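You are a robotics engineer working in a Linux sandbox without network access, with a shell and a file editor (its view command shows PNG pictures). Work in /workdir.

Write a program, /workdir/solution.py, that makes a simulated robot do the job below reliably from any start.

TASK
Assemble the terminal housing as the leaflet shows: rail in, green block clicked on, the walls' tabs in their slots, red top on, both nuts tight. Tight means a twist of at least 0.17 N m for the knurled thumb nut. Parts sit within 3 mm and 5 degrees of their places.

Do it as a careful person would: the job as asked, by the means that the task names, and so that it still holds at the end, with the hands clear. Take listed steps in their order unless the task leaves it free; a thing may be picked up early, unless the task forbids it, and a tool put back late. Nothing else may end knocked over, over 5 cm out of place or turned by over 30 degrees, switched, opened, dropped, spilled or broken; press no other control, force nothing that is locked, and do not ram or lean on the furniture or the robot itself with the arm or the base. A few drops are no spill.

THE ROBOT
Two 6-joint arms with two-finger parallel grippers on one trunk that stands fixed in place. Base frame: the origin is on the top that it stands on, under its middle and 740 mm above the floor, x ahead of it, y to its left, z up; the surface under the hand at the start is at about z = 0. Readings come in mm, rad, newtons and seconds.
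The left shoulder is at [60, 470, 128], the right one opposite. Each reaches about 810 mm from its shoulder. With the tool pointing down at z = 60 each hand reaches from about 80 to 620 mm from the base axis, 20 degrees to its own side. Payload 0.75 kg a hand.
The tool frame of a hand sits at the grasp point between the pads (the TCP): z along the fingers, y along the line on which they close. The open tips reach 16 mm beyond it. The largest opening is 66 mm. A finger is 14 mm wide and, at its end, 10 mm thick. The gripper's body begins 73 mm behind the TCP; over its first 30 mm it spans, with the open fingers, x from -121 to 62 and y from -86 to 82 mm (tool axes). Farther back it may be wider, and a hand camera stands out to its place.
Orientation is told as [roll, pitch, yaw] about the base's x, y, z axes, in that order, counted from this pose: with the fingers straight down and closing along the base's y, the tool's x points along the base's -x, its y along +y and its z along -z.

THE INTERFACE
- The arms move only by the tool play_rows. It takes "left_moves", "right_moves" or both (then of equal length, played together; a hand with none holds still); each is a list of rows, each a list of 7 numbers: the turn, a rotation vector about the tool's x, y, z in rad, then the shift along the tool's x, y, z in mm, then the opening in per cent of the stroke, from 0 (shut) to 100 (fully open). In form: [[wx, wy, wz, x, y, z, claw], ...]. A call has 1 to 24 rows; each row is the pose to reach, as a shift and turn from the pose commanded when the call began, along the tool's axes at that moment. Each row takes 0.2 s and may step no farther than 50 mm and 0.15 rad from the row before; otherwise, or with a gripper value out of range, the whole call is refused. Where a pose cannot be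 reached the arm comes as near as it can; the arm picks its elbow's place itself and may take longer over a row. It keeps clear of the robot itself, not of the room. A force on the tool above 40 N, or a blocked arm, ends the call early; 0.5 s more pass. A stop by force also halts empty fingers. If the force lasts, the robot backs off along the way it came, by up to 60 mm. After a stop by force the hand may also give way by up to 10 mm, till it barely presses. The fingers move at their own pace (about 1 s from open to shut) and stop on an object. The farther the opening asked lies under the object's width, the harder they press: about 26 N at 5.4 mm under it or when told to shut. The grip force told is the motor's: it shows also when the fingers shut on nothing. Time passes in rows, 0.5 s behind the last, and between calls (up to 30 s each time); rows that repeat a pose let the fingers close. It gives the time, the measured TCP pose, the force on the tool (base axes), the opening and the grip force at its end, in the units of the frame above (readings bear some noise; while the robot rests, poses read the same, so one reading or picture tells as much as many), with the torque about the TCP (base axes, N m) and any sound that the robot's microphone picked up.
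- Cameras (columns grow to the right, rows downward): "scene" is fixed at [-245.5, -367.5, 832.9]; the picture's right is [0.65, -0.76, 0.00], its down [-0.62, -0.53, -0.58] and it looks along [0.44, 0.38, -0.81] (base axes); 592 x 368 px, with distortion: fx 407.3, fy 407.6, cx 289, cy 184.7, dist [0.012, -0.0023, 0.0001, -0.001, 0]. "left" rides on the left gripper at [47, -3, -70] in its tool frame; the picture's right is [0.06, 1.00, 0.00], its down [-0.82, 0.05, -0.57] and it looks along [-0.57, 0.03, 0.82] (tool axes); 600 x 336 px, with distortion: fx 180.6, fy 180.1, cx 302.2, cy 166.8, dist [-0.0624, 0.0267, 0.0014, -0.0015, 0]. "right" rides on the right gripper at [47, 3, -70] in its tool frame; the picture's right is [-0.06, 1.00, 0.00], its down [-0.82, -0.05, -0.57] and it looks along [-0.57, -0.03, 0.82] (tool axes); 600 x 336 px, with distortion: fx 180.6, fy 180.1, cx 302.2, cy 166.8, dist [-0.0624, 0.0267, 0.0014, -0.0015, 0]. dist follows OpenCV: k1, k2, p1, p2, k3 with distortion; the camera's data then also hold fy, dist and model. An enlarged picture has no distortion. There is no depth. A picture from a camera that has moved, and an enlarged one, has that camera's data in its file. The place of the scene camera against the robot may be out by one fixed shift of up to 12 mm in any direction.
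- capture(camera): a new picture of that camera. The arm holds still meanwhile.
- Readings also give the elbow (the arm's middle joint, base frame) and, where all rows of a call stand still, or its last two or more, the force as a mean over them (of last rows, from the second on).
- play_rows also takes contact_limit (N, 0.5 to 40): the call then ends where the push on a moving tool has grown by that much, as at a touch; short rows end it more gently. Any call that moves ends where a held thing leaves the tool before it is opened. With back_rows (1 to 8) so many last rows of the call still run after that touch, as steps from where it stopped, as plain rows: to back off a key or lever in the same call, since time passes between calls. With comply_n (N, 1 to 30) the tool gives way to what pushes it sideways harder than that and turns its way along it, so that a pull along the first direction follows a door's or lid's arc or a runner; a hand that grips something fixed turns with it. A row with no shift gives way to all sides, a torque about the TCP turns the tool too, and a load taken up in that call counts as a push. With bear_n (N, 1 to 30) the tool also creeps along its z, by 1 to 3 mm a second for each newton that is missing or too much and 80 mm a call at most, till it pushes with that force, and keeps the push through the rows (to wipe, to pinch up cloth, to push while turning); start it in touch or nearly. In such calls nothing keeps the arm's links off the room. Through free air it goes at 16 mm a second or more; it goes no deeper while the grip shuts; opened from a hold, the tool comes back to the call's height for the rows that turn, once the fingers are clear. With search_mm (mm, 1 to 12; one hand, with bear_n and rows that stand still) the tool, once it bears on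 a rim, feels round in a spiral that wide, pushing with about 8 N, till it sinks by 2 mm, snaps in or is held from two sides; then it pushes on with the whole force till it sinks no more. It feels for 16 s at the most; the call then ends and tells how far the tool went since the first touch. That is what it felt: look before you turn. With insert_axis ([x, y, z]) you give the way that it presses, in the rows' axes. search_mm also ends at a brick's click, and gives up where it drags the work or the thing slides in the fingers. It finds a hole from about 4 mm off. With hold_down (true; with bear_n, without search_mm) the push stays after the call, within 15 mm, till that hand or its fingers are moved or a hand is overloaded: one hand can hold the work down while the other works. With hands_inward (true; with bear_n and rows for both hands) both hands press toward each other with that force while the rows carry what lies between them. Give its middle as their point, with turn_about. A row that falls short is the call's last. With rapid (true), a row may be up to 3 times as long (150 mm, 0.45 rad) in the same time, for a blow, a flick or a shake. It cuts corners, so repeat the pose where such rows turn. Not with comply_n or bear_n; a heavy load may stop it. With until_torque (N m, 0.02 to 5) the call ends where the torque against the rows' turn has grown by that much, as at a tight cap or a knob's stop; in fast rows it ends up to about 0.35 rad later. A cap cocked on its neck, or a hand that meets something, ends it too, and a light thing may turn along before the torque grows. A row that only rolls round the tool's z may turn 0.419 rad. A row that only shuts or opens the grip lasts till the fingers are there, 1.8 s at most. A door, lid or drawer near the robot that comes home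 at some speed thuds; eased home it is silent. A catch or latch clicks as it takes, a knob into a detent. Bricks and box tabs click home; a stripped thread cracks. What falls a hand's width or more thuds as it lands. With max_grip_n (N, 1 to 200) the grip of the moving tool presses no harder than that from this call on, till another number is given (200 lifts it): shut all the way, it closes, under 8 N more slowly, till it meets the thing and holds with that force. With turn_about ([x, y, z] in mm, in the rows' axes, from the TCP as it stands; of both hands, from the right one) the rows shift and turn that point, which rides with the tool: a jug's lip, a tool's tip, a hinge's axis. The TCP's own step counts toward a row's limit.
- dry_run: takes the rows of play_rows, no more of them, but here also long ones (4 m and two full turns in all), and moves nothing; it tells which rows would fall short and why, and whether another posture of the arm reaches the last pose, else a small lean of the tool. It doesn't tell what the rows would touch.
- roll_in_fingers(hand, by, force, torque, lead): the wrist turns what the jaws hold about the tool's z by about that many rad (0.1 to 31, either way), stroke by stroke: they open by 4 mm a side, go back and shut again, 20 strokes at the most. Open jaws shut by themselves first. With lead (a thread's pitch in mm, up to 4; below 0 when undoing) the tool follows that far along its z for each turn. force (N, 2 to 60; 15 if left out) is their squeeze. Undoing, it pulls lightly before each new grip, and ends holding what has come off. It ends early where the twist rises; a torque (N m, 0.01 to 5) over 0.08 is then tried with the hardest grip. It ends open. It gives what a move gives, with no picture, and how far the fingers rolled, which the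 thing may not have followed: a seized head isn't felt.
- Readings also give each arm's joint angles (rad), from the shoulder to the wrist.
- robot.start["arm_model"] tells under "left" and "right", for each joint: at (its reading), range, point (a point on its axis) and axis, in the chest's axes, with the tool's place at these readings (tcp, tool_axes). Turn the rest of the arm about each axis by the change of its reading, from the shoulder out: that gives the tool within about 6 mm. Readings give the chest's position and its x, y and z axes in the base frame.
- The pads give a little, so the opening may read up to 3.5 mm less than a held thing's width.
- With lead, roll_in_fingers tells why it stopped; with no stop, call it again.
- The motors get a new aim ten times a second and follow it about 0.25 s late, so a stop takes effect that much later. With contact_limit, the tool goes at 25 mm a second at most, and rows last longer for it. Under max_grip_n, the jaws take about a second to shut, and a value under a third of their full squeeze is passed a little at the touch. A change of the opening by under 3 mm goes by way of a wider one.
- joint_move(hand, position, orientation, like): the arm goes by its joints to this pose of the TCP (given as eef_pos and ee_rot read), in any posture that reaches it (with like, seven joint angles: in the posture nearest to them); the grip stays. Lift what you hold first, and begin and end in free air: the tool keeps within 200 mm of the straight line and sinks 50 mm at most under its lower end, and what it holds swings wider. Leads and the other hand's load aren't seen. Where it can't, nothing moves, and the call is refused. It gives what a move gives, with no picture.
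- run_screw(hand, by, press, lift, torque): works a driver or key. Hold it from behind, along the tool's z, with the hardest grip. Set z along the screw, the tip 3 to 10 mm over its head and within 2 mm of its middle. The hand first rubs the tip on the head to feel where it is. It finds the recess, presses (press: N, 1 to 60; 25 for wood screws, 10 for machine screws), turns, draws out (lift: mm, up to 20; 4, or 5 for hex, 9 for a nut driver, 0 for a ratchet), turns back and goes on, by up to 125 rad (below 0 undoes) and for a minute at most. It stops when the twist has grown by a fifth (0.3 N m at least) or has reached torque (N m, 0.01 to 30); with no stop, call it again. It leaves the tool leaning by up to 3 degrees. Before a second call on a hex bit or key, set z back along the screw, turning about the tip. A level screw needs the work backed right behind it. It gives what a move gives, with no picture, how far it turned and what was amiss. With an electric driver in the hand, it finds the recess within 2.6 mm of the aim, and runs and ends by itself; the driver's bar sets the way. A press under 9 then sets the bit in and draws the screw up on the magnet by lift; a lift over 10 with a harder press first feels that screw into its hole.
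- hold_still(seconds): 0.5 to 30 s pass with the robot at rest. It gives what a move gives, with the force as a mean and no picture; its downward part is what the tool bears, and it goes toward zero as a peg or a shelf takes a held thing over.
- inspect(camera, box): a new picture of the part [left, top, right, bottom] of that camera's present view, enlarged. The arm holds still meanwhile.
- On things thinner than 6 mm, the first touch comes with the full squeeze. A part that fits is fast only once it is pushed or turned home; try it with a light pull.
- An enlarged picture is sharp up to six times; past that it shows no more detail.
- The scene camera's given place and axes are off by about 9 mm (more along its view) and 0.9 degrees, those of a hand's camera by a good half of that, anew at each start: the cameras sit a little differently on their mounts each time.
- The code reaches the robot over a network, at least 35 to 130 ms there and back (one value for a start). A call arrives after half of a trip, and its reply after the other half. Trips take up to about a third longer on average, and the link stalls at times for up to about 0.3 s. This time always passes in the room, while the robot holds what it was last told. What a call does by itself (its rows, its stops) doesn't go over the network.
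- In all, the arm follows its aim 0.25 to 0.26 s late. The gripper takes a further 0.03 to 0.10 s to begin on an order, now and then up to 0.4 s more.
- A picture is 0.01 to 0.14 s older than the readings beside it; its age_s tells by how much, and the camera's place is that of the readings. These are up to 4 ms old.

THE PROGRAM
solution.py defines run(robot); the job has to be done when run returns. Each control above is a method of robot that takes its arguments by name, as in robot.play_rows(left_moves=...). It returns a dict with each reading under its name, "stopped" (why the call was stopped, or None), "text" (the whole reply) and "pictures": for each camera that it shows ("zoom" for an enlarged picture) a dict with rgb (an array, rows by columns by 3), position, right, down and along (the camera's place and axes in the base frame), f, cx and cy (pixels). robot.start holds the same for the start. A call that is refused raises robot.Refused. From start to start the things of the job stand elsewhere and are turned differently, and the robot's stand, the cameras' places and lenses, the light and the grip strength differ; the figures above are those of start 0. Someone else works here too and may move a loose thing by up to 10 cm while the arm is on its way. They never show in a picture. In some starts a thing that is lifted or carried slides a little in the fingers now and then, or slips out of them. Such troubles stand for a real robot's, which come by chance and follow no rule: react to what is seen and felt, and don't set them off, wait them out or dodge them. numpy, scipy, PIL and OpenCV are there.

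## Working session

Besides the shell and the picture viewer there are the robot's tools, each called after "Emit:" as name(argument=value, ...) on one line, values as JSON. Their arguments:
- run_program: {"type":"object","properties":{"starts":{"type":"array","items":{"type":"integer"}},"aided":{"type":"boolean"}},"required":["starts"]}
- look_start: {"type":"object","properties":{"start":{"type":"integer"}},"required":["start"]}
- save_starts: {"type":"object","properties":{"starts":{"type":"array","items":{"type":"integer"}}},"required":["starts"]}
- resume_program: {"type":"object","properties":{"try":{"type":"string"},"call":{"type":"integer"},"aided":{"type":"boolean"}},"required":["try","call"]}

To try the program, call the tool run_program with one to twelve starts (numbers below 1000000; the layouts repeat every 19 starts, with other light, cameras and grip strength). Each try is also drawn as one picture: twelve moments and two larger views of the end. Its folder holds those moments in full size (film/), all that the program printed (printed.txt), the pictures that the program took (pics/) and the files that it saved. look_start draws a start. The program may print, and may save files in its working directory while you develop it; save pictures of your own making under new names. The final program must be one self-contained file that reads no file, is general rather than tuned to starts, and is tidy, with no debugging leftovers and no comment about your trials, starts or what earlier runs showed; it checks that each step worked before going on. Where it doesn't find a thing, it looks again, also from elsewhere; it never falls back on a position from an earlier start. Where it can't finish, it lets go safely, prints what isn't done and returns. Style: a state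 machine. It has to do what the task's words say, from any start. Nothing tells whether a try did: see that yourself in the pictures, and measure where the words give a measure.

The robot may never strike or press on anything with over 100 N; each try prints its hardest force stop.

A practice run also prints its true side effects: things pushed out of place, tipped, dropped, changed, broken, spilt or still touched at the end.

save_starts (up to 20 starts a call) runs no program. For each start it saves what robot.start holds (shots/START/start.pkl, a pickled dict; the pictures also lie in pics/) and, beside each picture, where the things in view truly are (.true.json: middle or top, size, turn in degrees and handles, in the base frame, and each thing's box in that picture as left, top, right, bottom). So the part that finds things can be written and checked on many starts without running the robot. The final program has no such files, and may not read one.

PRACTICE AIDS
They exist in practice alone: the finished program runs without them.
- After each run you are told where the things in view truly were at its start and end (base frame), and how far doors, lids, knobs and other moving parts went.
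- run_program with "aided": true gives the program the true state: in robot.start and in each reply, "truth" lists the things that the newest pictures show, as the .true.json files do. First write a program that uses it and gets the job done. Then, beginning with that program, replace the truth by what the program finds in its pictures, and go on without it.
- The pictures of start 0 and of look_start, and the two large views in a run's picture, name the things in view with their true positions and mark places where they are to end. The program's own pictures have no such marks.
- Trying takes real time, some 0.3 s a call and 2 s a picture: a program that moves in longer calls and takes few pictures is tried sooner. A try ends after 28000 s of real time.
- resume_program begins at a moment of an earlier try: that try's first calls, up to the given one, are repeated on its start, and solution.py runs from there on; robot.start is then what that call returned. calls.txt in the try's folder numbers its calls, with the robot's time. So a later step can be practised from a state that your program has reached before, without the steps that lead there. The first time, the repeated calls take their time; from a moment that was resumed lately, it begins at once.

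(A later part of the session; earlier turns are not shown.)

```bash
cd /workdir && for d in runs/026_*; do echo "## $d"; awk '/== CHOOSE/{s=1} s' $d/notes.txt | grep -E "DROP|!!|locate|take|Error" | grep -v "left the tool" | cut -c1-150; done
```

```text
## runs/026_start1
79 DROP rail [339.3 -177.6 108.5] 26.66
87 locate rail [0.00] [[rail 0.97 [341.1 -173.8 0.0] 58.29 0.26]]
94 locate rail [0.00] [[rail 0.95 [340.4 -174.1 0.0] 58.27 0.26]]
149 locate block [0.00] [[block 1.00 [392.4 106.9 0.0] 81.06 0.26] [block over 1.00 [392.4 106.9 0.0] 80.88 0.26] [block on end 1.00 [390.5 103.4 0.0]
156 locate block [0.00] [[block 0.97 [392.1 106.6 -0.0] 80.90 0.26] [block over 0.72 [392.9 108.5 0.0] 80.99 0.26]]
161 !! FETCH the block is not where it was
166 locate block [0.00] [[block 1.00 [362.9 189.9 0.0] 79.19 0.26] [block over 1.00 [363.2 190.7 0.0] 79.18 0.26]]
173 locate block [0.00] [[block 0.97 [363.5 190.2 -0.0] 79.09 0.26] [block over 0.83 [362.6 189.5 0.0] 79.08 0.26]]
187 DROP block [346.7 177.2 116.2] 48.49
194 locate block [0.00] [[block 0.88 [353.1 140.1 -0.0] 74.72 0.26] [block on end 0.80 [350.6 138.1 0.0] -105.52 0.26]]
201 locate block [0.00] [[block 0.96 [353.4 140.4 0.0] 74.77 0.26] [block over 0.82 [352.7 139.8 0.0] 74.77 0.26] [block on end 0.66 [358.0 142.6 -0.0
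245 DROP wall [406.8 268.2 124.6] 56.61
252 locate wall [0.00] [[wall on back 0.98 [398.9 179.2 -0.0] 7.37 0.26] [wall on back 0.76 [399.9 171.4 -0.0] -172.62 0.26]]
259 locate wall [0.00] [[wall on back 0.96 [399.1 178.7 -0.0] 7.34 0.26] [wall on back 0.77 [399.7 171.4 0.0] -172.58 0.26]]
284 take 1.00 30.70
373 DROP top [167.8 -241.2 113.7] 34.49
381 locate top [0.00] [[top 1.00 [178.9 -243.0 0.0] 43.81 0.26]]
388 locate top [0.00] [[top 0.98 [178.9 -242.7 -0.0] 43.72 0.26]]
409 locate top [0.00] [[top 1.00 [177.5 -245.0 0.0] 44.38 0.26]]
416 locate top [0.00] [[top 0.98 [178.1 -243.4 -0.0] 44.24 0.26]]
470 DROP nut [322.9 73.5 110.3] 41.52
479 locate nut [0.00] []
486 locate nut [0.00] []
486 locate nut [10.00 26.00 48.00 72.00] []
489 locate nut [0.00] []
491 locate nut [0.00] []
493 locate nut [0.00] []
511 locate nut [0.00] [[nut over 0.98 [391.4 287.5 -0.0] 0.00 0.26] [nut 0.91 [389.4 286.3 -0.0] -0.00 0.26] [nut on rim 0.85 [629.5 -188.2 0.0] -100.
518 locate nut [0.00] [[nut over 0.98 [391.1 287.0 0.0] -0.00 0.26] [nut 0.86 [390.1 284.1 -0.0] -0.00 0.26] [nut on rim 0.66 [384.9 292.6 0.0] -46.26
536 locate nut [0.00] [[nut 1.00 [320.5 246.5 0.0] -0.00 0.26] [nut over 0.72 [320.1 246.0 0.0] -0.00 0.26]]
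543 locate nut [0.00] [[nut 0.99 [320.6 246.2 0.0] -0.00 0.26] [nut over 0.67 [322.7 249.6 0.0] -0.00 0.26]]
555 DROP nut [334.5 246.2 114.8] 42.04
564 locate nut [0.00] []
571 locate nut [0.00] [[nut 1.00 [217.1 330.0 0.0] 0.00 0.26] [nut over 0.85 [216.6 335.5 0.0] -0.00 0.26]]
## runs/026_start2
77 DROP rail [499.4 -128.6 101.8] 47.13
85 locate rail [0.00] [[rail over 1.00 [588.5 -66.5 0.0] 172.13 0.26] [rail 1.00 [499.4 -138.5 0.0] 19.85 0.26] [rail over 0.73 [497.7 -138.9 -0.0] 19
89 locate rail [0.00] [[rail 0.98 [499.7 -139.1 -0.0] 19.90 0.26] [rail over 0.87 [554.4 -62.4 0.0] 172.24 0.26]]
139 DROP block [367.2 233.5 110.1] 28.82
146 locate block [0.00] [[block on end 1.00 [373.0 200.4 0.0] -90.55 0.26] [block on end 0.83 [373.1 196.3 -0.0] 90.01 0.26]]
153 locate block [0.00] [[block on end 0.99 [373.5 200.3 -0.0] -90.35 0.26] [block on end 0.71 [373.6 200.8 -0.0] 92.12 0.26]]
181 take 39.20 21.70
238 DROP wall [115.8 253.7 139.5] 50.97
246 locate wall [0.00] [[wall on back 1.00 [129.0 279.0 0.0] 145.76 0.26] [wall on back 0.76 [133.5 285.5 0.0] -34.25 0.26]]
255 locate wall [0.00] [[wall on back 0.97 [130.0 279.7 -0.0] 145.83 0.26] [wall on back 0.73 [134.5 286.5 -0.0] -34.16 0.26]]
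269 !! FETCH the fingers did not close on the wall
276 locate wall [0.00] [[wall on back 0.99 [129.2 279.3 0.0] 145.74 0.26] [wall on back 0.78 [133.6 285.8 0.0] -34.27 0.26]]
284 locate wall [0.00] [[wall on back 0.98 [129.4 279.8 -0.0] 145.70 0.26] [wall on back 0.77 [133.9 286.5 0.0] -34.27 0.26]]
298 !! FETCH the fingers did not close on the wall
305 locate wall [0.00] [[wall on back 0.99 [129.3 279.0 0.0] 145.77 0.26] [wall on back 0.78 [133.7 285.5 0.0] -34.24 0.26]]
313 locate wall [0.00] [[wall on back 0.91 [130.1 279.6 -0.0] 145.74 0.26] [wall on back 0.73 [134.6 286.3 -0.0] -34.25 0.26]]
327 !! FETCH the fingers did not close on the wall
333 locate wall [0.00] [[wall on back 0.99 [128.9 279.3 0.0] 145.80 0.26]]
342 locate wall [0.00] [[wall on back 0.98 [129.5 279.1 -0.0] 145.83 0.26] [wall on back 0.73 [134.0 285.9 -0.0] -34.20 0.26]]
356 !! FETCH the fingers did not close on the wall
361 locate wall [0.00] [[wall on back 1.00 [129.2 279.0 0.0] 145.89 0.26] [wall on back 0.76 [133.6 285.5 0.0] -34.13 0.26]]
370 locate wall [0.00] [[wall on back 0.99 [129.5 279.3 -0.0] 145.71 0.26] [wall on back 0.73 [133.9 286.0 0.0] -34.27 0.26]]
384 !! FETCH the fingers did not close on the wall
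390 locate wall [0.00] [[wall on back 0.99 [129.4 279.1 0.0] 145.85 0.26] [wall on back 0.71 [133.8 285.6 0.0] -34.16 0.26]]
399 locate wall [0.00] [[wall on back 0.98 [129.3 279.1 -0.0] 145.75 0.26]]
413 !! FETCH the fingers did not close on the wall
419 locate wall [0.00] [[wall on back 1.00 [129.3 278.5 0.0] 145.88 0.26] [wall on back 0.73 [133.8 285.1 0.0] -34.14 0.26]]
428 locate wall [0.00] [[wall on back 0.98 [129.8 279.2 0.0] 145.73 0.26]]
457 take 1.30 22.20
485 !! FETCH the fingers did not close on the wall
492 locate wall [0.00] [[wall 1.00 [395.7 383.7 0.1] 121.29 0.26] [wall over 0.98 [395.4 385.9 0.0] 121.29 0.26]]
499 locate wall [0.00] [[wall 0.98 [395.2 383.8 0.0] 121.26 0.26] [wall over 0.84 [403.2 386.0 0.0] 121.50 0.26] [wall on back 0.68 [438.0 405.5 0.0] 
609 !! FETCH the fingers did not close on the wall
615 locate wall [0.00] [[wall 1.00 [395.5 383.8 0.1] 121.37 0.26] [wall over 0.99 [396.0 384.3 0.0] 121.37 0.26]]
622 locate wall [0.00] [[wall 0.98 [395.8 383.8 0.0] 121.24 0.26] [wall over 0.82 [404.4 385.5 0.0] 121.42 0.26]]
637 !! FETCH the fingers did not close on the wall
643 locate wall [0.00] [[wall 1.00 [395.7 383.8 0.1] 121.36 0.26] [wall over 0.99 [396.2 384.0 0.0] 121.33 0.26]]
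650 locate wall [0.00] [[wall 0.98 [396.1 383.7 0.0] 121.19 0.26] [wall over 0.80 [405.2 384.9 0.0] 121.28 0.26]]
664 !! FETCH the fingers did not close on the wall
671 locate wall [0.00] [[wall 1.00 [395.4 383.6 0.0] 121.36 0.26] [wall over 0.99 [395.9 383.6 0.0] 121.37 0.26]]
678 locate wall [0.00] [[wall 0.98 [395.7 383.7 0.0] 121.28 0.26] [wall over 0.81 [404.6 384.7 0.0] 121.30 0.26]]
693 !! FETCH the fingers did not close on the wall
699 locate wall [0.00] [[wall on back 1.00 [432.7 406.2 0.0] 121.35 0.26] [wall on back 0.75 [439.5 410.3 0.0] -58.66 0.26]]
706 locate wall [0.00] [[wall on back 0.98 [432.1 405.7 0.0] 121.44 0.26] [wall on back 0.67 [438.8 409.9 0.0] -58.66 0.26]]
713 !! FETCH the wall is not where it was
719 locate wall [0.00] [[wall on back 1.00 [436.3 390.2 0.0] 130.11 0.26] [wall on back 0.76 [442.4 395.3 0.0] -49.89 0.26]]
726 locate wall [0.00] [[wall on back 0.98 [436.3 390.0 0.1] 130.20 0.26] [wall on back 0.69 [442.4 395.3 0.0] -49.88 0.26]]
732 !! FETCH stopped in row 8 (left hand): the force on the tool passed its limit at 44 N (the readings are from after the stop); the commanded pose i
733 !! RECOVER stopped in row 3 (left hand): the force on the tool passed its limit at 62 N (the readings are from after the stop); the commanded pose
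734 !! RECOVER stopped in row 3 (left hand): the force on the tool passed its limit at 47 N (the readings are from after the stop); the commanded pose
735 !! RECOVER stopped in row 3 (left hand): the force on the tool passed its limit at 47 N (the readings are from after the stop); the commanded pose
742 !! FETCH the wall is not where it was
746 locate wall [0.00] [[wall on back 0.99 [411.5 401.2 0.1] 73.29 0.26] [wall on back 0.77 [419.0 398.9 0.1] -106.70 0.26]]
753 locate wall [0.00] [[wall on back 0.98 [411.3 401.4 0.1] 73.35 0.26] [wall on back 0.67 [419.0 399.0 0.0] -106.65 0.26]]
787 take 1.40 21.90
828 !! FETCH the wall is not where it was
835 locate wall [0.00] [[wall 1.00 [187.8 1.2 0.1] -91.55 0.26] [wall over 0.99 [188.0 2.3 -0.0] -91.56 0.26]]
843 locate wall [0.00] [[wall 0.97 [187.3 0.6 -0.1] -91.66 0.26] [wall over 0.83 [191.3 3.0 0.0] -91.57 0.26]]
910 DROP top [204.6 -247.1 111.1] 33.36
917 locate top [0.00] [[top 1.00 [217.2 -264.5 -0.0] 13.53 0.26]]
924 locate top [0.00] [[top 0.98 [217.1 -264.5 -0.0] 13.51 0.26]]
978 DROP nut [195.7 0.4 113.7] 47.68
986 locate nut [0.00] []
996 locate nut [0.00] []
996 locate nut [10.00 26.00 48.00 72.00] [[nut on rim 0.72 [3.0 -23.5 29.9] 90.10 29.95] [nut on rim 0.71 [4.0 -24.0 31.3] 90.05 30.72] [nut on rim 0.
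1012 DROP nut [95.7 11.0 110.5] 24.33
1020 locate nut [0.00] [[nut on rim 0.80 [44.1 18.2 -0.0] 14.72 0.26] [nut on rim 0.76 [-5.7 -29.6 -0.0] -11.86 0.26] [nut on rim 0.76 [30.0 33.2 -0.0
1026 locate nut [0.00] [[nut on rim 0.64 [61.4 38.0 0.0] 92.77 0.26]]
1026 locate nut [10.00 26.00 48.00 72.00] []
1026 !! CHOOSE no nut within reach
1032 locate nut [0.00] [[nut on rim 0.85 [33.8 -30.3 0.0] 126.12 0.26] [nut on rim 0.72 [70.0 32.0 0.0] 128.02 0.26] [nut on rim 0.71 [51.4 21.7 -0.0]
1039 locate nut [0.00] [[nut on rim 0.69 [46.7 7.3 0.0] -2.10 0.26]]
1039 locate nut [10.00 26.00 48.00 72.00] [[nut on rim 0.72 [4.8 -25.5 35.6] 89.87 33.51] [nut on rim 0.72 [4.8 -25.4 35.4] 89.84 33.45] [nut on rim 0
1041 locate nut [0.00] [[nut on rim 0.74 [52.2 33.1 -0.0] -156.47 0.26] [nut 0.74 [66.6 33.7 0.0] 0.00 0.26] [nut on rim 0.73 [0.4 -47.5 -0.0] -87.80 
1047 locate nut [0.00] [[nut on rim 0.68 [35.0 32.3 -0.0] -7.81 0.26] [nut on rim 0.67 [61.5 38.1 0.0] 91.41 0.26] [nut on rim 0.62 [63.6 31.8 0.0] -1
1047 locate nut [10.00 26.00 48.00 72.00] [[nut on rim 0.72 [68.5 28.9 2.1] -70.43 38.77]]
1047 !! CHOOSE no nut within reach
1051 locate nut [0.00] [[nut on rim 0.81 [34.0 38.2 -0.0] 1.19 0.26] [nut on rim 0.73 [38.8 38.3 -0.0] -178.11 0.26] [nut on rim 0.72 [33.0 -31.2 0.0]
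1059 locate nut [0.00] [[nut on rim 0.65 [66.9 39.0 0.0] 115.46 0.26] [nut on rim 0.65 [48.7 34.4 -0.0] -133.23 0.26] [nut on rim 0.64 [-15.7 14.1 0.0
1059 locate nut [10.00 26.00 48.00 72.00] [[nut on rim 0.81 [4.4 30.2 47.6] -89.23 36.46] [nut on rim 0.74 [0.7 20.9 24.3] -89.71 23.64]]
1061 locate nut [0.00] [[nut on rim 0.78 [50.4 26.3 0.0] 29.37 0.26] [nut on rim 0.77 [50.0 27.0 0.0] 24.41 0.26] [nut 0.73 [66.5 33.0 -0.0] 0.00 0.26
1068 locate nut [0.00] [[nut on rim 0.67 [61.5 37.6 0.0] 95.49 0.26] [nut on rim 0.64 [64.8 38.7 -0.0] 129.10 0.26] [nut on rim 0.64 [58.1 41.3 0.0] -
1068 locate nut [10.00 26.00 48.00 72.00] []
1068 !! CHOOSE no nut within reach
## runs/026_start3
73 DROP rail [423.8 -291.0 111.4] 45.71
81 locate rail [0.00] [[rail 0.99 [389.6 -255.6 0.0] 112.65 0.26] [rail over 0.91 [505.4 -195.5 0.0] -1.26 0.26]]
88 locate rail [0.00] [[rail 0.96 [389.7 -255.8 0.0] 112.65 0.26]]
93 !! FETCH the rail is not where it was
98 locate rail [0.00] [[rail 0.99 [373.9 -165.7 0.0] 112.76 0.26] [rail over 0.90 [504.7 -195.2 -0.0] -1.95 0.26]]
105 locate rail [0.00] [[rail 0.96 [374.0 -164.9 0.1] 112.78 0.26]]
154 DROP block [129.5 258.3 116.1] 46.58
162 locate block [0.00] [[block on side 0.95 [76.3 231.7 0.0] -81.65 0.26] [block on end 0.81 [75.3 232.6 -0.0] -171.79 0.26] [block on end 0.76 [71.2
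169 locate block [0.00] [[block on side 0.86 [75.8 231.2 0.0] -81.63 0.26] [block on side 0.73 [74.8 231.1 0.0] 98.35 0.26] [block over 0.64 [91.6 234
169 locate block [10.00 26.00 48.00 72.00] [[block on side 0.81 [77.4 232.6 -0.9] -81.53 0.39] [block on side 0.80 [77.4 232.5 -1.0] -81.54 0.40] [blo
194 take 43.00 23.60
230 DROP wall [279.8 317.5 108.3] 30.62
237 locate wall [0.00] [[wall on back 0.99 [213.1 291.6 -0.0] -65.50 0.26]]
245 locate wall [0.00] [[wall on back 0.86 [212.7 291.4 0.0] -65.58 0.26] [wall on back 0.75 [205.4 288.0 0.0] 114.49 0.26]]
245 locate wall [10.00 26.00 48.00 72.00] [[wall on back 0.82 [212.9 293.3 -0.3] -65.65 0.72] [wall on back 0.82 [212.9 293.4 -0.2] -65.64 0.69] [wall
268 take 1.30 23.00
402 !! ALIGN the wall does not go into its seat
470 DROP top [180.7 -260.2 118.4] 43.38
478 locate top [0.00] [[top 1.00 [186.7 -253.2 -0.0] 148.98 0.26]]
485 locate top [0.00] [[top 0.96 [186.3 -252.9 0.0] 148.90 0.27]]
530 DROP nut [82.0 154.6 113.2] 29.94
537 locate nut [0.00] [[nut on rim 0.98 [148.1 245.4 0.0] -114.85 0.26] [nut on rim 0.97 [147.9 245.5 0.0] -114.19 0.26] [nut on rim 0.71 [149.0 242.0
544 locate nut [0.00] [[nut on rim 0.87 [147.8 256.0 -0.0] -114.74 0.26] [nut on rim 0.86 [147.9 256.0 -0.0] -114.88 0.26] [nut on rim 0.66 [146.3 256
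544 locate nut [10.00 26.00 48.00 72.00] [[nut on rim 0.94 [150.2 248.6 -5.2] -112.99 1.25] [nut on rim 0.94 [150.3 248.5 -5.3] -112.98 1.10] [nut on 
568 take 21.50 23.20
573 DROP nut [231.5 -81.9 261.8] 44.01
580 locate nut [0.00] []
587 locate nut [0.00] []
587 locate nut [10.00 26.00 48.00 72.00] [[nut 0.90 [287.1 -111.9 0.7] 0.00 1.00]]
708 !! FETCH the nut is not where it was
713 locate nut [0.00] []
720 locate nut [0.00] []
720 locate nut [10.00 26.00 48.00 72.00] []
728 locate nut [0.00] []
728 locate nut [10.00 26.00 48.00 72.00] []
731 locate nut [0.00] []
734 locate nut [0.00] []
736 locate nut [0.00] [[nut 0.71 [429.0 -108.5 0.0] -0.00 0.26]]
755 locate nut [0.00] [[nut on rim 0.69 [12.5 -48.9 0.0] -179.09 0.26] [nut on rim 0.66 [30.3 -8.7 -0.0] -152.89 0.26] [nut on rim 0.65 [22.7 -49.6 0.
763 locate nut [0.00] []
763 locate nut [10.00 26.00 48.00 72.00] []
767 locate nut [0.00] []
767 locate nut [10.00 26.00 48.00 72.00] []
772 locate nut [0.00] []
772 locate nut [10.00 26.00 48.00 72.00] []
792 locate nut [0.00] [[nut 0.73 [610.5 -209.6 0.0] 0.00 0.26] [nut over 0.70 [614.9 -208.3 0.0] -0.00 0.26] [nut on rim 0.70 [608.8 -215.8 -0.0] -96.
796 locate nut [0.00] []
796 locate nut [10.00 26.00 48.00 72.00] []
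800 locate nut [0.00] [[nut on rim 0.88 [486.4 -206.1 0.0] 87.19 0.26] [nut on rim 0.88 [488.8 -206.4 0.0] -90.50 0.26]]
800 locate nut [10.00 26.00 48.00 72.00] []
800 !! CHOOSE no nut within reach
804 locate nut [0.00] [[nut on rim 1.00 [613.2 -208.9 0.0] -91.51 0.26] [nut on rim 0.81 [613.2 -213.8 -0.0] 88.73 0.26]]
808 locate nut [0.00] []
808 locate nut [10.00 26.00 48.00 72.00] []
812 locate nut [0.00] [[nut on rim 0.85 [510.7 -207.3 0.0] -92.15 0.26]]
812 locate nut [10.00 26.00 48.00 72.00] []
812 !! CHOOSE no nut within reach
816 locate nut [0.00] [[nut on rim 1.00 [615.5 -208.6 0.0] 88.80 0.26] [nut on rim 1.00 [615.4 -208.7 0.0] -91.49 0.26]]
820 locate nut [0.00] []
820 locate nut [10.00 26.00 48.00 72.00] []
825 locate nut [0.00] []
825 locate nut [10.00 26.00 48.00 72.00] []
827 locate nut [0.00] []
834 locate nut [0.00] []
834 locate nut [10.00 26.00 48.00 72.00] []
836 locate nut [0.00] [[nut 0.79 [614.0 -208.6 0.0] -0.00 0.26]]
854 locate nut [0.00] [[nut on rim 0.79 [12.2 -49.7 0.0] -178.64 0.26] [nut 0.75 [733.1 508.2 0.0] 0.00 0.26] [nut on rim 0.73 [-12.1 -457.2 -0.0] 0.8
861 locate nut [0.00] []
861 locate nut [10.00 26.00 48.00 72.00] [[nut on rim 0.68 [-3.6 -34.1 46.7] 90.69 29.73]]
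861 !! CHOOSE no nut within reach
## runs/026_start4
74 DROP rail [283.9 -221.3 111.8] 51.45
82 locate rail [0.00] [[rail 0.99 [280.2 -181.8 0.0] 89.27 0.26]]
89 locate rail [0.00] [[rail 0.95 [279.9 -181.7 0.0] 89.29 0.26]]
133 DROP block [115.1 186.0 113.8] 39.28
141 locate block [0.00] [[block on end 1.00 [160.5 262.2 -0.0] 120.45 0.26] [block on end 0.89 [158.4 265.9 -0.0] -59.25 0.26]]
148 locate block [0.00] [[block on end 0.88 [160.2 261.9 0.0] 119.90 0.26]]
148 locate block [10.00 26.00 48.00 72.00] [[block on end 0.75 [160.5 262.1 0.5] 120.06 0.50] [block on end 0.75 [160.5 262.2 0.5] 120.05 0.48] [block
173 take 39.10 33.20
212 DROP wall [384.7 180.0 108.3] 48.53
220 locate wall [0.00] []
228 locate wall [0.00] [[wall on back 0.65 [359.5 117.5 0.0] -24.48 0.26]]
228 locate wall [10.00 26.00 48.00 72.00] [[wall on back 0.91 [357.2 121.6 11.2] -26.16 8.53] [wall on back 0.90 [357.1 121.5 11.1] -26.16 8.51] [wall
255 take 1.10 32.90
342 DROP top [119.3 -295.8 114.7] 34.68
350 locate top [0.00] [[top 0.99 [129.6 -187.5 0.0] 76.75 0.26]]
358 locate top [0.00] [[top 0.98 [129.8 -187.4 -0.0] 76.77 0.26]]
416 DROP nut [311.3 116.4 115.4] 56.87
424 locate nut [0.00] []
431 locate nut [0.00] []
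431 locate nut [10.00 26.00 48.00 72.00] []
434 locate nut [0.00] []
437 locate nut [0.00] [[nut on rim 0.84 [140.4 120.4 0.0] 99.45 0.26] [nut on rim 0.83 [140.9 120.3 0.0] 103.04 0.26]]
445 locate nut [0.00] [[nut on rim 0.87 [141.4 119.9 0.0] 100.99 0.26] [nut on rim 0.84 [141.4 119.8 0.0] 100.72 0.26] [nut on rim 0.75 [139.4 123.4 0
445 locate nut [10.00 26.00 48.00 72.00] [[nut on rim 0.93 [141.0 118.7 0.2] 100.58 1.21] [nut on rim 0.92 [141.0 118.8 0.4] 100.59 0.98] [nut on rim 
475 take 21.30 32.70
480 DROP nut [230.2 51.7 283.9] 91.27
488 locate nut [0.00] []
495 locate nut [0.00] []
495 locate nut [10.00 26.00 48.00 72.00] []
498 locate nut [0.00] []
501 locate nut [0.00] []
503 locate nut [0.00] []
521 locate nut [0.00] [[nut on rim 0.69 [642.3 71.0 0.0] 96.39 0.26] [nut over 0.69 [648.3 65.1 0.0] 0.00 0.26] [nut 0.69 [645.2 65.5 0.0] 0.00 0.26]]
530 locate nut [0.00] []
530 locate nut [10.00 26.00 48.00 72.00] []
550 locate nut [0.00] []
557 locate nut [0.00] [[nut on rim 0.75 [501.5 60.9 -0.0] 94.76 0.26] [nut on rim 0.74 [508.4 61.4 0.0] 94.27 0.26] [nut on rim 0.71 [479.7 63.4 0.0] 
557 locate nut [10.00 26.00 48.00 72.00] []
585 !! THREAD the nut is askew in the fingers
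614 !! BRING the nut is askew in the fingers
671 !! SCREW the fingers did not close on the nut
679 !! VERIFY the nut is not in its seat
684 locate nut [0.00] []
691 locate nut [0.00] []
691 locate nut [10.00 26.00 48.00 72.00] []
694 locate nut [0.00] [[nut on rim 0.80 [247.2 82.2 -0.0] -40.86 0.26] [nut on rim 0.71 [254.5 76.8 -0.0] -87.61 0.26]]
702 locate nut [0.00] []
702 locate nut [10.00 26.00 48.00 72.00] []
705 locate nut [0.00] []
708 locate nut [0.00] [[nut on rim 0.72 [259.9 102.3 0.0] -139.40 0.26] [nut on rim 0.71 [263.0 94.1 -0.0] 138.01 0.26]]
715 locate nut [0.00] []
715 locate nut [10.00 26.00 48.00 72.00] []
734 locate nut [0.00] [[nut on rim 0.67 [486.4 71.8 -0.0] -107.86 0.26]]
741 locate nut [0.00] [[nut on rim 0.70 [480.7 64.3 -0.0] -86.15 0.26]]
741 locate nut [10.00 26.00 48.00 72.00] []
741 !! CHOOSE no nut within reach
745 locate nut [0.00] []
749 locate nut [0.00] [[nut on rim 0.81 [513.5 64.7 0.0] 98.03 0.26]]
749 locate nut [10.00 26.00 48.00 72.00] []
752 locate nut [0.00] []
756 locate nut [0.00] [[nut on rim 0.81 [535.1 68.4 0.0] 98.11 0.26] [nut on rim 0.79 [497.7 62.5 -0.0] 96.00 0.26] [nut on rim 0.77 [499.7 62.7 0.0] 
756 locate nut [10.00 26.00 48.00 72.00] []
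756 !! CHOOSE no nut within reach
```

```bash
cd /workdir; ls; wc -l src/*.py; ls runs | tail; cat solution.py | head -20
```

```text
build.py
dev
head.txt
old
pics
release.py
runs
shots
solution.py
src
start0
tmp
   124 src/a_geom.py
   342 src/b_vision.py
   159 src/c_parts.py
   250 src/d_arm.py
   322 src/e_scene.py
   142 src/f_motion.py
   344 src/g_survey.py
   205 src/h_plan.py
   471 src/i_job.py
  2359 total
022_start122
022_start123
022_start124
023_start110
024_start110
025_start110
026_start1
026_start2
026_start3
026_start4
import sys; sys.path.insert(0,'/workdir/dev')
from sab import *
run=make('table',1.0,['rail','block','wall','top','nut','nut'])
```

```bash
cd /workdir; cat src/i_job.py
```

```text
# --------------------------------------------------------------------------- the job

ORDER = ("rail", "block", "wall", "top", "nut")
# Where to aim beside the seat on one try after the other, along and across the base.
DITHER = ((0, 0), (0, 0), (0, 0.8), (0, -0.8), (1.1, 0), (-1.1, 0))
NUT_OPENING = 33.0    # the fingers pass the top's handle at this opening
TIGHT = 0.17          # N m
PATIENCE = 14         # setbacks in a row after which the job is given up


class Setback(Exception):
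    """A step did not work out."""


class State(enum.Enum):
    (SURVEY, CHOOSE, SEARCH, FETCH, STAGE, BRING, ALIGN, INSERT, THREAD, SCREW, TIGHTEN, RELEASE, VERIFY, RECOVER,
     FINISH, DONE, HAND_OVER) = range(17)


class Job:
    """Each state is the method of its name, which gives the next state or raises a setback."""

    def __init__(self, robot):
        self.link = Link(robot)
        self.scene = Scene([Arm(self.link, "left"), Arm(self.link, "right")])
        self.mover = Mover(self.scene)
        self.finder = Survey(self.scene, self.mover)
        self.planner = Planner(self.scene, self.mover)
        self.state, self.plan, self.calibrated = State.SURVEY, None, False
        self.setbacks = 0         # since the last part was done
        self.tries = 0            # to seat the part with its present hold
        self.strokes, self.tight = 0, False       # of the present nut

    def step(self):
        try:
            self.state = getattr(self, self.state.name.lower())()
        except Exception as trouble:
            print(f"{self.state.name}: {trouble}")
            note("!!", self.state.name, trouble)
            self.setbacks += 1
            if self.state is State.FINISH:
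                self.state = State.DONE
            else:
                self.state = State.RECOVER if self.setbacks < PATIENCE + 3 else State.FINISH

    # ---- finding and choosing

    def survey(self):
        scene, finder = self.scene, self.finder
        shots = []
        for arm in scene.arms:
            own = finder.sweep(arm, 0.52 + 0.1 * math.sin(2 * self.setbacks), 60 * math.sin(self.setbacks))
            if own:
                arm.gains = colour_gains(own)
            shots += own
        if not (shots and finder.meet_base(shots)):
            raise Setback("the base is not to be seen")
        finder.locate(scene.leaflet, shots)
        if not all([finder.calibrate(arm) for arm in scene.arms[::-1]]):
            raise Setback("the hands saw too little of the base")
        scene.pin()
        for part in scene.parts[1:]:
            finder.locate(part, shots)
        self.calibrated = True
        return State.CHOOSE

    def choose(self):
        parts = self.scene.parts
        held = next((part for part in parts if part.arm), None)
        due = next(filter(None, ([part for part in parts if part.kind == kind and not part.done] for kind in ORDER)), None)
        if self.setbacks >= PATIENCE or not due:
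            return State.FINISH
        if not self.calibrated:
            return State.SURVEY
        if any(part.missing for part in parts):
            return State.SEARCH
        if held and held.fallen and self.tries < len(DITHER):
            return State.HAND_OVER
        if held:
            ending = held in due and self.tries < len(DITHER) and self.planner.ending(held.arm, held, held.hold)
            self.plan = ending or self.planner.put_down(held)
            return State.BRING if ending else State.STAGE if self.plan else State.FINISH
        if self.plan and self.plan.part in due and self.plan.part.seat is not None:
            self.watch()
            return State.VERIFY
        self.plan = self.planner.plan([part for part in due if part.loose], 1.5 * self.setbacks)
        if self.plan is None:
            for part in due:
                part.missing = True
            self.setbacks += 4
            raise Setback(f"no {due[0].kind} within reach")
        return State.FETCH

    def search(self):
        part = next(part for part in self.scene.parts if part.missing)
        if not self.finder.search(part):
            if part is self.scene.base:
                self.setbacks += 4
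            else:
                part.put()
                part.missing = False
            raise Setback(f"a {part.kind} is not to be seen")
        return State.CHOOSE

    # ---- taking and carrying

    def fetch(self):
        scene, arm, part, grasp = self.scene, self.plan.arm, self.plan.part, GRASPS[self.plan.part.lie]

        def tool(height=0.0):
            return raised(scene.place(part) @ inv(self.plan.hold), height)

        def look(margin):
            if not scene.check(arm, part, margin):
                part.missing = True
                raise Setback(f"the {part.kind} is not where it was")

        self.travel(arm, tool(CARRY), tool())
        part.loosen(4.0, 0.04)
        look(25.0)
        arm.glide(tool(part.shape.corners[-1, 2] - grasp.tip[2] + 14), 20.0)
        look(15.0)
        arm.grip(grasp.opening)
        arm.glide(tool(), 8.0)
        look(15.0)
        arm.settle(tool(), 0.7 if part.kind == "nut" else 1.0, lever=40.0, depth=0.6, tries=6)
        arm.grip(0.0)
        note("grip", arm.width, arm.reading("grasp_force"), to_twist(inv(tool()) @ arm.tool())[:3])
        if not self.grips(arm, part.lie):
            part.missing = True
            raise Setback(f"the fingers did not close on the {part.kind}")
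        hold = self.plan.hold @ pose((inv(arm.tool() @ self.plan.hold) @ scene.place(part))[:3, 3])
        hold[1, 3] = self.plan.hold[1, 3]
        part.put(arm=arm, hold=hold)
        arm.rise(CARRY - scene.corners(part)[:, 2].min())
        self.tries = 0
        return State.HAND_OVER if part.fallen else State.STAGE if self.plan.seat is None else State.BRING

    @staticmethod
    def grips(arm, lie):
        width = GRASPS[lie].width
        return max(width - 5, 0.3) < arm.width < width + 4

    def travel(self, arm, tool, then, floor=88.0):
        """Takes the hand to a pose, with room to go on to another."""
        goal, onward = arm.joints_for(tool, -0.04), arm.joints_for(then, -0.04)
        if goal is None or onward is None or not self.mover.bring(arm, goal, then=[onward], floor=floor):
            self.tries = len(DITHER)
            raise Setback(f"the {arm.name} hand finds no way")

    def stage(self):
        scene, arm, part, place = self.scene, self.plan.arm, self.plan.part, self.plan.stage

        def tool(height):
            return raised(place, height) @ inv(part.hold)

        self.travel(arm, tool(CARRY), tool(0.0))
        scene.check_hold(arm)
        arm.glide(tool(8.0), 14.0)
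        arm.glide(tool(0.0), 3.0, learn=False)
        arm.press(arm.tool(), 3.0)
        note("staged", scene.place(part)[2, 3])
        scene.check_hold(arm)
        if scene.place(part)[2, 3] > (14 if part.kind == "wall" else 6):
            for other in scene.parts[2:]:
                other.missing = other.loose
            raise Setback("something is in the way on the table")
        arm.relax()
        spot = Spot(scene.place(part), 4.0, 0.04)
        arm.grip(GRASPS[part.lie].opening)
        part.put(spot=spot)
        self.clear(arm)
        return State.CHOOSE

    def hand_over(self):
        """Rights a fallen part: the other hand takes it over from its upper side."""
        scene, part = self.scene, self.plan.part
        giver, taker, upright = part.arm, scene.other(part.arm), FALLEN[part.lie]
        scene.check_hold(giver)
        meeting = self.planner.meeting(part)
        if meeting is None:
            self.tries = len(DITHER)
            raise Setback(f"the hands find no way to turn the {part.kind} over")
        offer, hold = meeting

        def tool(back=0.0):
            return scene.place(part) @ upright @ inv(hold) @ pose(-back * Z)

        self.tries += 2
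        self.mover.rest(taker)
        self.travel(giver, offer, offer)
        goal = taker.joints_for(tool(STAND_OFF))
        if goal is None or not self.mover.go(taker, goal, floor=100.0):
            raise Setback(f"the {taker.name} hand finds no way")
        taker.grip(GRASPS[part.kind].opening)
        try:
            for back in (35.0, 0.0):
                scene.check(taker, part, 25.0)
                taker.glide(tool(back), 8.0)
            taker.settle(tool(), 0.8, lever=30.0, depth=0.6, tries=6)
            taker.grip(0.0)
            note("take", taker.width, taker.reading("grasp_force"))
            if not self.grips(taker, part.kind):
                taker.grip(GRASPS[part.kind].opening)
                raise Setback(f"the other hand did not close on the {part.kind}")
        except Setback:
            taker.withdraw(STAND_OFF)
            raise
        opening, part.lie = GRASPS[part.lie].opening, part.kind
        part.put(arm=taker, hold=hold)
        giver.grip(opening)
        giver.withdraw(STAND_OFF)
        giver.grip(STROKE)
        self.mover.rest(giver)
        self.tries = 0
        return State.CHOOSE

    def clear(self, arm):
        """Lifts an empty hand above everything and opens it."""
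        arm.rise(CARRY + TIP + 15 - arm.tool()[2, 3])
        arm.grip(STROKE)

    # ---- seating

    def above_seat(self, height, beside=(0, 0)):
        """The tool's pose at which the held part is this far above its seat."""
        return raised(self.scene.base.spot.place @ flat(*beside, 0) @ self.plan.seat, height) @ inv(self.plan.part.hold)

    def height(self):
        return self.scene.place(self.plan.part)[2, 3] - self.plan.seat[2, 3]

    def measure(self):
        """Sets the hold anew from both hands' pictures. Gives the twist from the seat to the part."""
        scene, arm, part = self.scene, self.plan.arm, self.plan.part
        found = scene.relate(part, [scene.other(arm), arm])
        if found is None:
            self.tries += 2
            raise Setback(f"the {'base' if scene.base.missing else part.kind} does not show")
        part.set_hold(inv(arm.tool()) @ scene.base.spot.place @ found)
        if part.kind == "nut" and (np.linalg.norm(part.hold[:2, 2]) > DEG or abs(part.hold[0, 3]) > 2.5):
            self.tries = len(DITHER)
            raise Setback("the nut is askew in the fingers")
        if self.planner.strain(arm, part, scene.base.spot.place @ self.plan.seat, part.hold, -5.0, spare=-0.03) == math.inf:
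            raise Setback(f"the {part.kind} cannot be seated as it is held")
        return to_twist(inv(self.plan.seat) @ found)

    def watch(self):
        """Takes the free hand to where it sees the seat."""
        watcher = self.scene.other(self.plan.arm)
        views = self.planner.watch_poses(self.plan)
        if not any(self.mover.go(watcher, q, floor=90.0) for q in views[self.setbacks % 3:][:6]):
            raise Setback("the free hand finds no view of the base")

    def bring(self):
        scene, arm, part, seat = self.scene, self.plan.arm, self.plan.part, self.plan.seat
        scene.check_hold(arm)
        self.travel(arm, self.above_seat(CARRY - seat[2, 3]), self.above_seat(0.0))
        self.watch()
        self.measure()
        if part.kind == "wall":
            outward = 10 * unit(seat[:2, 3])
            arm.glide(self.above_seat(75.0, outward))
            arm.glide(self.above_seat(SEATS["wall"][1] + 18, outward))
            self.measure()
        return State.ALIGN

    def align(self):
        arm, part = self.plan.arm, self.plan.part
        if self.tries >= len(DITHER):
            raise Setback(f"the {part.kind} does not go into its seat")
        entry, beside = SEATS[part.kind][1], DITHER[self.tries]
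        self.tries += 1
        arm.glide(self.above_seat(entry + 4, beside), 8.0)
        self.measure()
        arm.settle(self.above_seat(entry + 2.5, beside), 0.55, lever=25.0 if part.kind == "nut" else 50.0, depth=0.2)
        note("aligned", to_twist(inv(self.above_seat(entry + 2.5, beside)) @ arm.tool())[:3])
        return State.INSERT

    def back_out(self):
        """Lifts the held part off what it met, for another try."""
        self.scene.base.loosen(1.0, 0.008)
        self.plan.arm.rise(SEATS[self.plan.part.kind][1] + 6 - self.height(), 5.0)
        self.measure()
        return State.ALIGN

    def insert(self):
        arm, kind = self.plan.arm, self.plan.part.kind
        entry, beside = SEATS[kind][1], DITHER[self.tries - 1]
        self.link.sounds.clear()
        arm.glide(self.above_seat(entry - (3 if kind == "nut" else 6), beside), 2.5, learn=False)
        note("in", self.height(), to_twist(inv(self.above_seat(0)) @ arm.tool())[:2])
        if kind == "nut":
            return State.THREAD
        if self.height() > entry - 3:
            arm.press(self.above_seat(self.height(), beside), 5.0)
            note("nudge", self.height(), to_twist(inv(self.above_seat(0)) @ arm.tool())[:2])
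        if self.height() > entry - 2.5 and kind != "block":
            return self.back_out()
        if self.height() > 10:
            arm.glide(self.above_seat(0.0), 6.0, learn=False)
        clicked = False
        for force in (4, 9, 15, 22)[:4 if kind == "block" else 2]:
            arm.press(self.above_seat(self.height()), force)
            clicked = any("snap" in sound or "click" in sound for sound in self.link.sounds)
            note("press", force, self.height(), to_twist(inv(self.above_seat(0)) @ arm.tool())[:2], self.link.sounds)
            if clicked and force > 4:
                break
        self.scene.base.loosen(1.0, 0.008)
        if kind == "block":
            return State.RELEASE if clicked else self.back_out()
        return State.RELEASE if self.sits(self.measure()) else self.back_out()

    @staticmethod
    def sits(error):
        """Whether a twist from the seat leaves a part seated."""
        note("sits", error * [1, 1, 1, 57, 57, 57])
        return np.linalg.norm(error[:2]) < 2.8 and abs(error[2]) < 1.8 and np.linalg.norm(error[3:]) < 2 * DEG

    def release(self):
        arm, part = self.plan.arm, self.plan.part
        arm.relax()
        arm.grip({"wall": 10.0, "nut": NUT_OPENING}.get(part.kind, GRASPS[part.lie].opening))
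        part.put(seat=self.plan.seat)
        self.clear(arm)
        return State.VERIFY

    def verify(self):
        scene, part = self.scene, self.plan.part
        scene.base.loosen(1.0, 0.008)
        found = scene.relate(part, [scene.other(self.plan.arm), self.plan.arm])
        if scene.base.missing:
            raise Setback("the base does not show")
        if found is None:
            part.put(astray=scene.place(part))
            part.missing = True
            raise Setback(f"the {part.kind} is not in its seat")
        error = to_twist(inv(self.plan.seat) @ found)
        if part.kind == "nut" and not (self.tight and error[2] < 2.8):
            return State.SCREW
        if not self.sits(error) and part.kind not in ("block", "nut"):
            part.put(astray=scene.base.spot.place @ found)
            raise Setback(f"the {part.kind} does not sit right")
        note("verified", part.kind, error * [1, 1, 1, 57, 57, 57])
        part.seat, part.done, self.setbacks = self.plan.seat @ flat(*error[LEVEL]), True, 0
        return State.CHOOSE

    # ---- the nuts

    def thread(self):
        """Gives the nut a first turn, once it is seen to sit on its stud."""
        arm, part = self.plan.arm, self.plan.part
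        arm.press(self.above_seat(self.height()), 4.0)
        self.scene.base.loosen(0.7, 0.005)
        error = self.measure()
        note("thread", error[:3])
        if np.linalg.norm(error[:2]) > 2.2:
            return self.back_out()
        part.put(seat=raised(self.plan.seat, SEATS["nut"][1] - 2))
        self.strokes, self.tight = 0, False
        self.turn_nut(ROLL - arm.aim[5], until_torque=0.2)
        return State.SCREW

    def take_nut(self):
        """Takes a new hold of the nut on its stud, with the wrist turned back. Gives how high the nut stands."""
        scene, arm, part = self.scene, self.plan.arm, self.plan.part

        def tool(height=0.0):
            return self.planner.over_stud(arm, self.plan.seat, height)

        if arm.claw == 0:
            arm.relax()
            arm.grip(NUT_OPENING)
            arm.roll(-ROLL - arm.aim[5])
            arm.idle_twists.append(abs(arm.twist))
        else:
            self.plan = self.planner.nearest_hand(self.plan)
            arm = self.plan.arm
            self.travel(arm, tool(35.0), tool())
            self.watch()
            arm.grip(NUT_OPENING)
        scene.base.loosen(0.7, 0.005)
        found = scene.relate(part, [scene.other(arm), arm])
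        if found is None:
            raise Setback("the nut does not show on its stud")
        height = found[2, 3] - self.plan.seat[2, 3]
        part.seat = raised(self.plan.seat, height)
        if np.linalg.norm((tool() - arm.tool())[:3, 3]) > 4:
            arm.glide(tool(), 6.0)
        arm.settle(tool(), 0.9, lever=25.0, depth=0.3, tries=5)
        arm.grip(0.0)
        if not self.grips(arm, part.lie):
            raise Setback("the fingers did not close on the nut")
        arm.press(arm.tool(), 3.0)
        return height

    def turn_nut(self, angle, pace=0.4, **options):
        """Tells whether the turn ended early."""
        stopped = self.plan.arm.roll(angle, pace, **options)
        if not self.grips(self.plan.arm, "nut"):
            raise Setback("the nut slipped from the fingers")
        return stopped

    def screw(self):
        """One quick stroke of the wrist, unless the nut is nearly down."""
        self.strokes, self.tight = self.strokes + 1, False
        if self.strokes > 18:
            self.setbacks = PATIENCE
            raise Setback("the nut does not get tight")
        height = self.take_nut()
        note("stroke", height, self.plan.arm.width)
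        return State.TIGHTEN if height < 2.0 or self.turn_nut(2 * ROLL, until_torque=0.13) else State.SCREW

    def tighten(self):
        """Turns on in steps, short ones while the nut resists, till the twist, less the wrist's own
        friction, is well over the demand."""
        arm = self.plan.arm
        friction = np.median(arm.idle_twists or [0.12]) + 0.02
        twists, short_steps = [], 2
        while len(twists) < 14 and arm.aim[5] < ROLL + 0.28 * (short_steps > 0):
            stopped = self.turn_nut(0.025) if short_steps else self.turn_nut(0.3, 0.1, until_torque=0.11)
            twist = arm.twist - friction
            note("  turn", short_steps, arm.q[5], twist, arm.width, stopped or "")
            twists = twists + [twist] if short_steps else []
            short_steps = 3 if stopped or twist > 0.09 else max(short_steps - 1, 0)
            if twists and (twist > 1.8 * TIGHT or sum(value > 1.3 * TIGHT for value in twists) > 2):
                note("tighten", friction, twists, arm.width)
                print(f"A nut is turned with {max(twists):.2f} N m.")
                self.tight = True
                return State.RELEASE
        return State.SCREW

    # ---- setbacks and the end

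    def recover(self):
        """Finds out what the hands still hold, and lifts them clear."""
        for arm in self.scene.arms:
            part = arm.held
            if part and not self.grips(arm, part.lie):
                print(f"The {part.kind} slipped from the {arm.name} hand.")
                part.put(spot=Spot(self.scene.place(part), 30.0, 0.5))
                part.missing = True
            arm.relax()
            if arm.held:
                arm.rise(CARRY - self.scene.corners(part)[:, 2].min(), 10.0)
            elif arm.claw < 100:
                if arm.claw == 0 and arm.width > 0.6:
                    arm.grip(arm.width + 10)
                self.clear(arm)
            else:
                arm.rise(CARRY + TIP + 15 - arm.tool()[2, 3])
        return State.CHOOSE

    def finish(self):
        for arm in self.scene.arms:
            try:
                if arm.held:
                    self.plan = self.planner.put_down(arm.held)
                    if self.plan:
                        self.stage()
                self.mover.rest(arm)
            except (Setback, Blocked, self.link.robot.Refused) as trouble:
                print(f"The {arm.name} hand did not get clear: {trouble}")
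        undone = [part.kind for part in self.scene.parts[2:] if not part.done]
        print("Not done: " + ", ".join(undone) if undone else "The housing is assembled and both nuts are tight.")
        return State.DONE


def run(robot):
    job = Job(robot)
    while job.state is not State.DONE:
        job.step()
```

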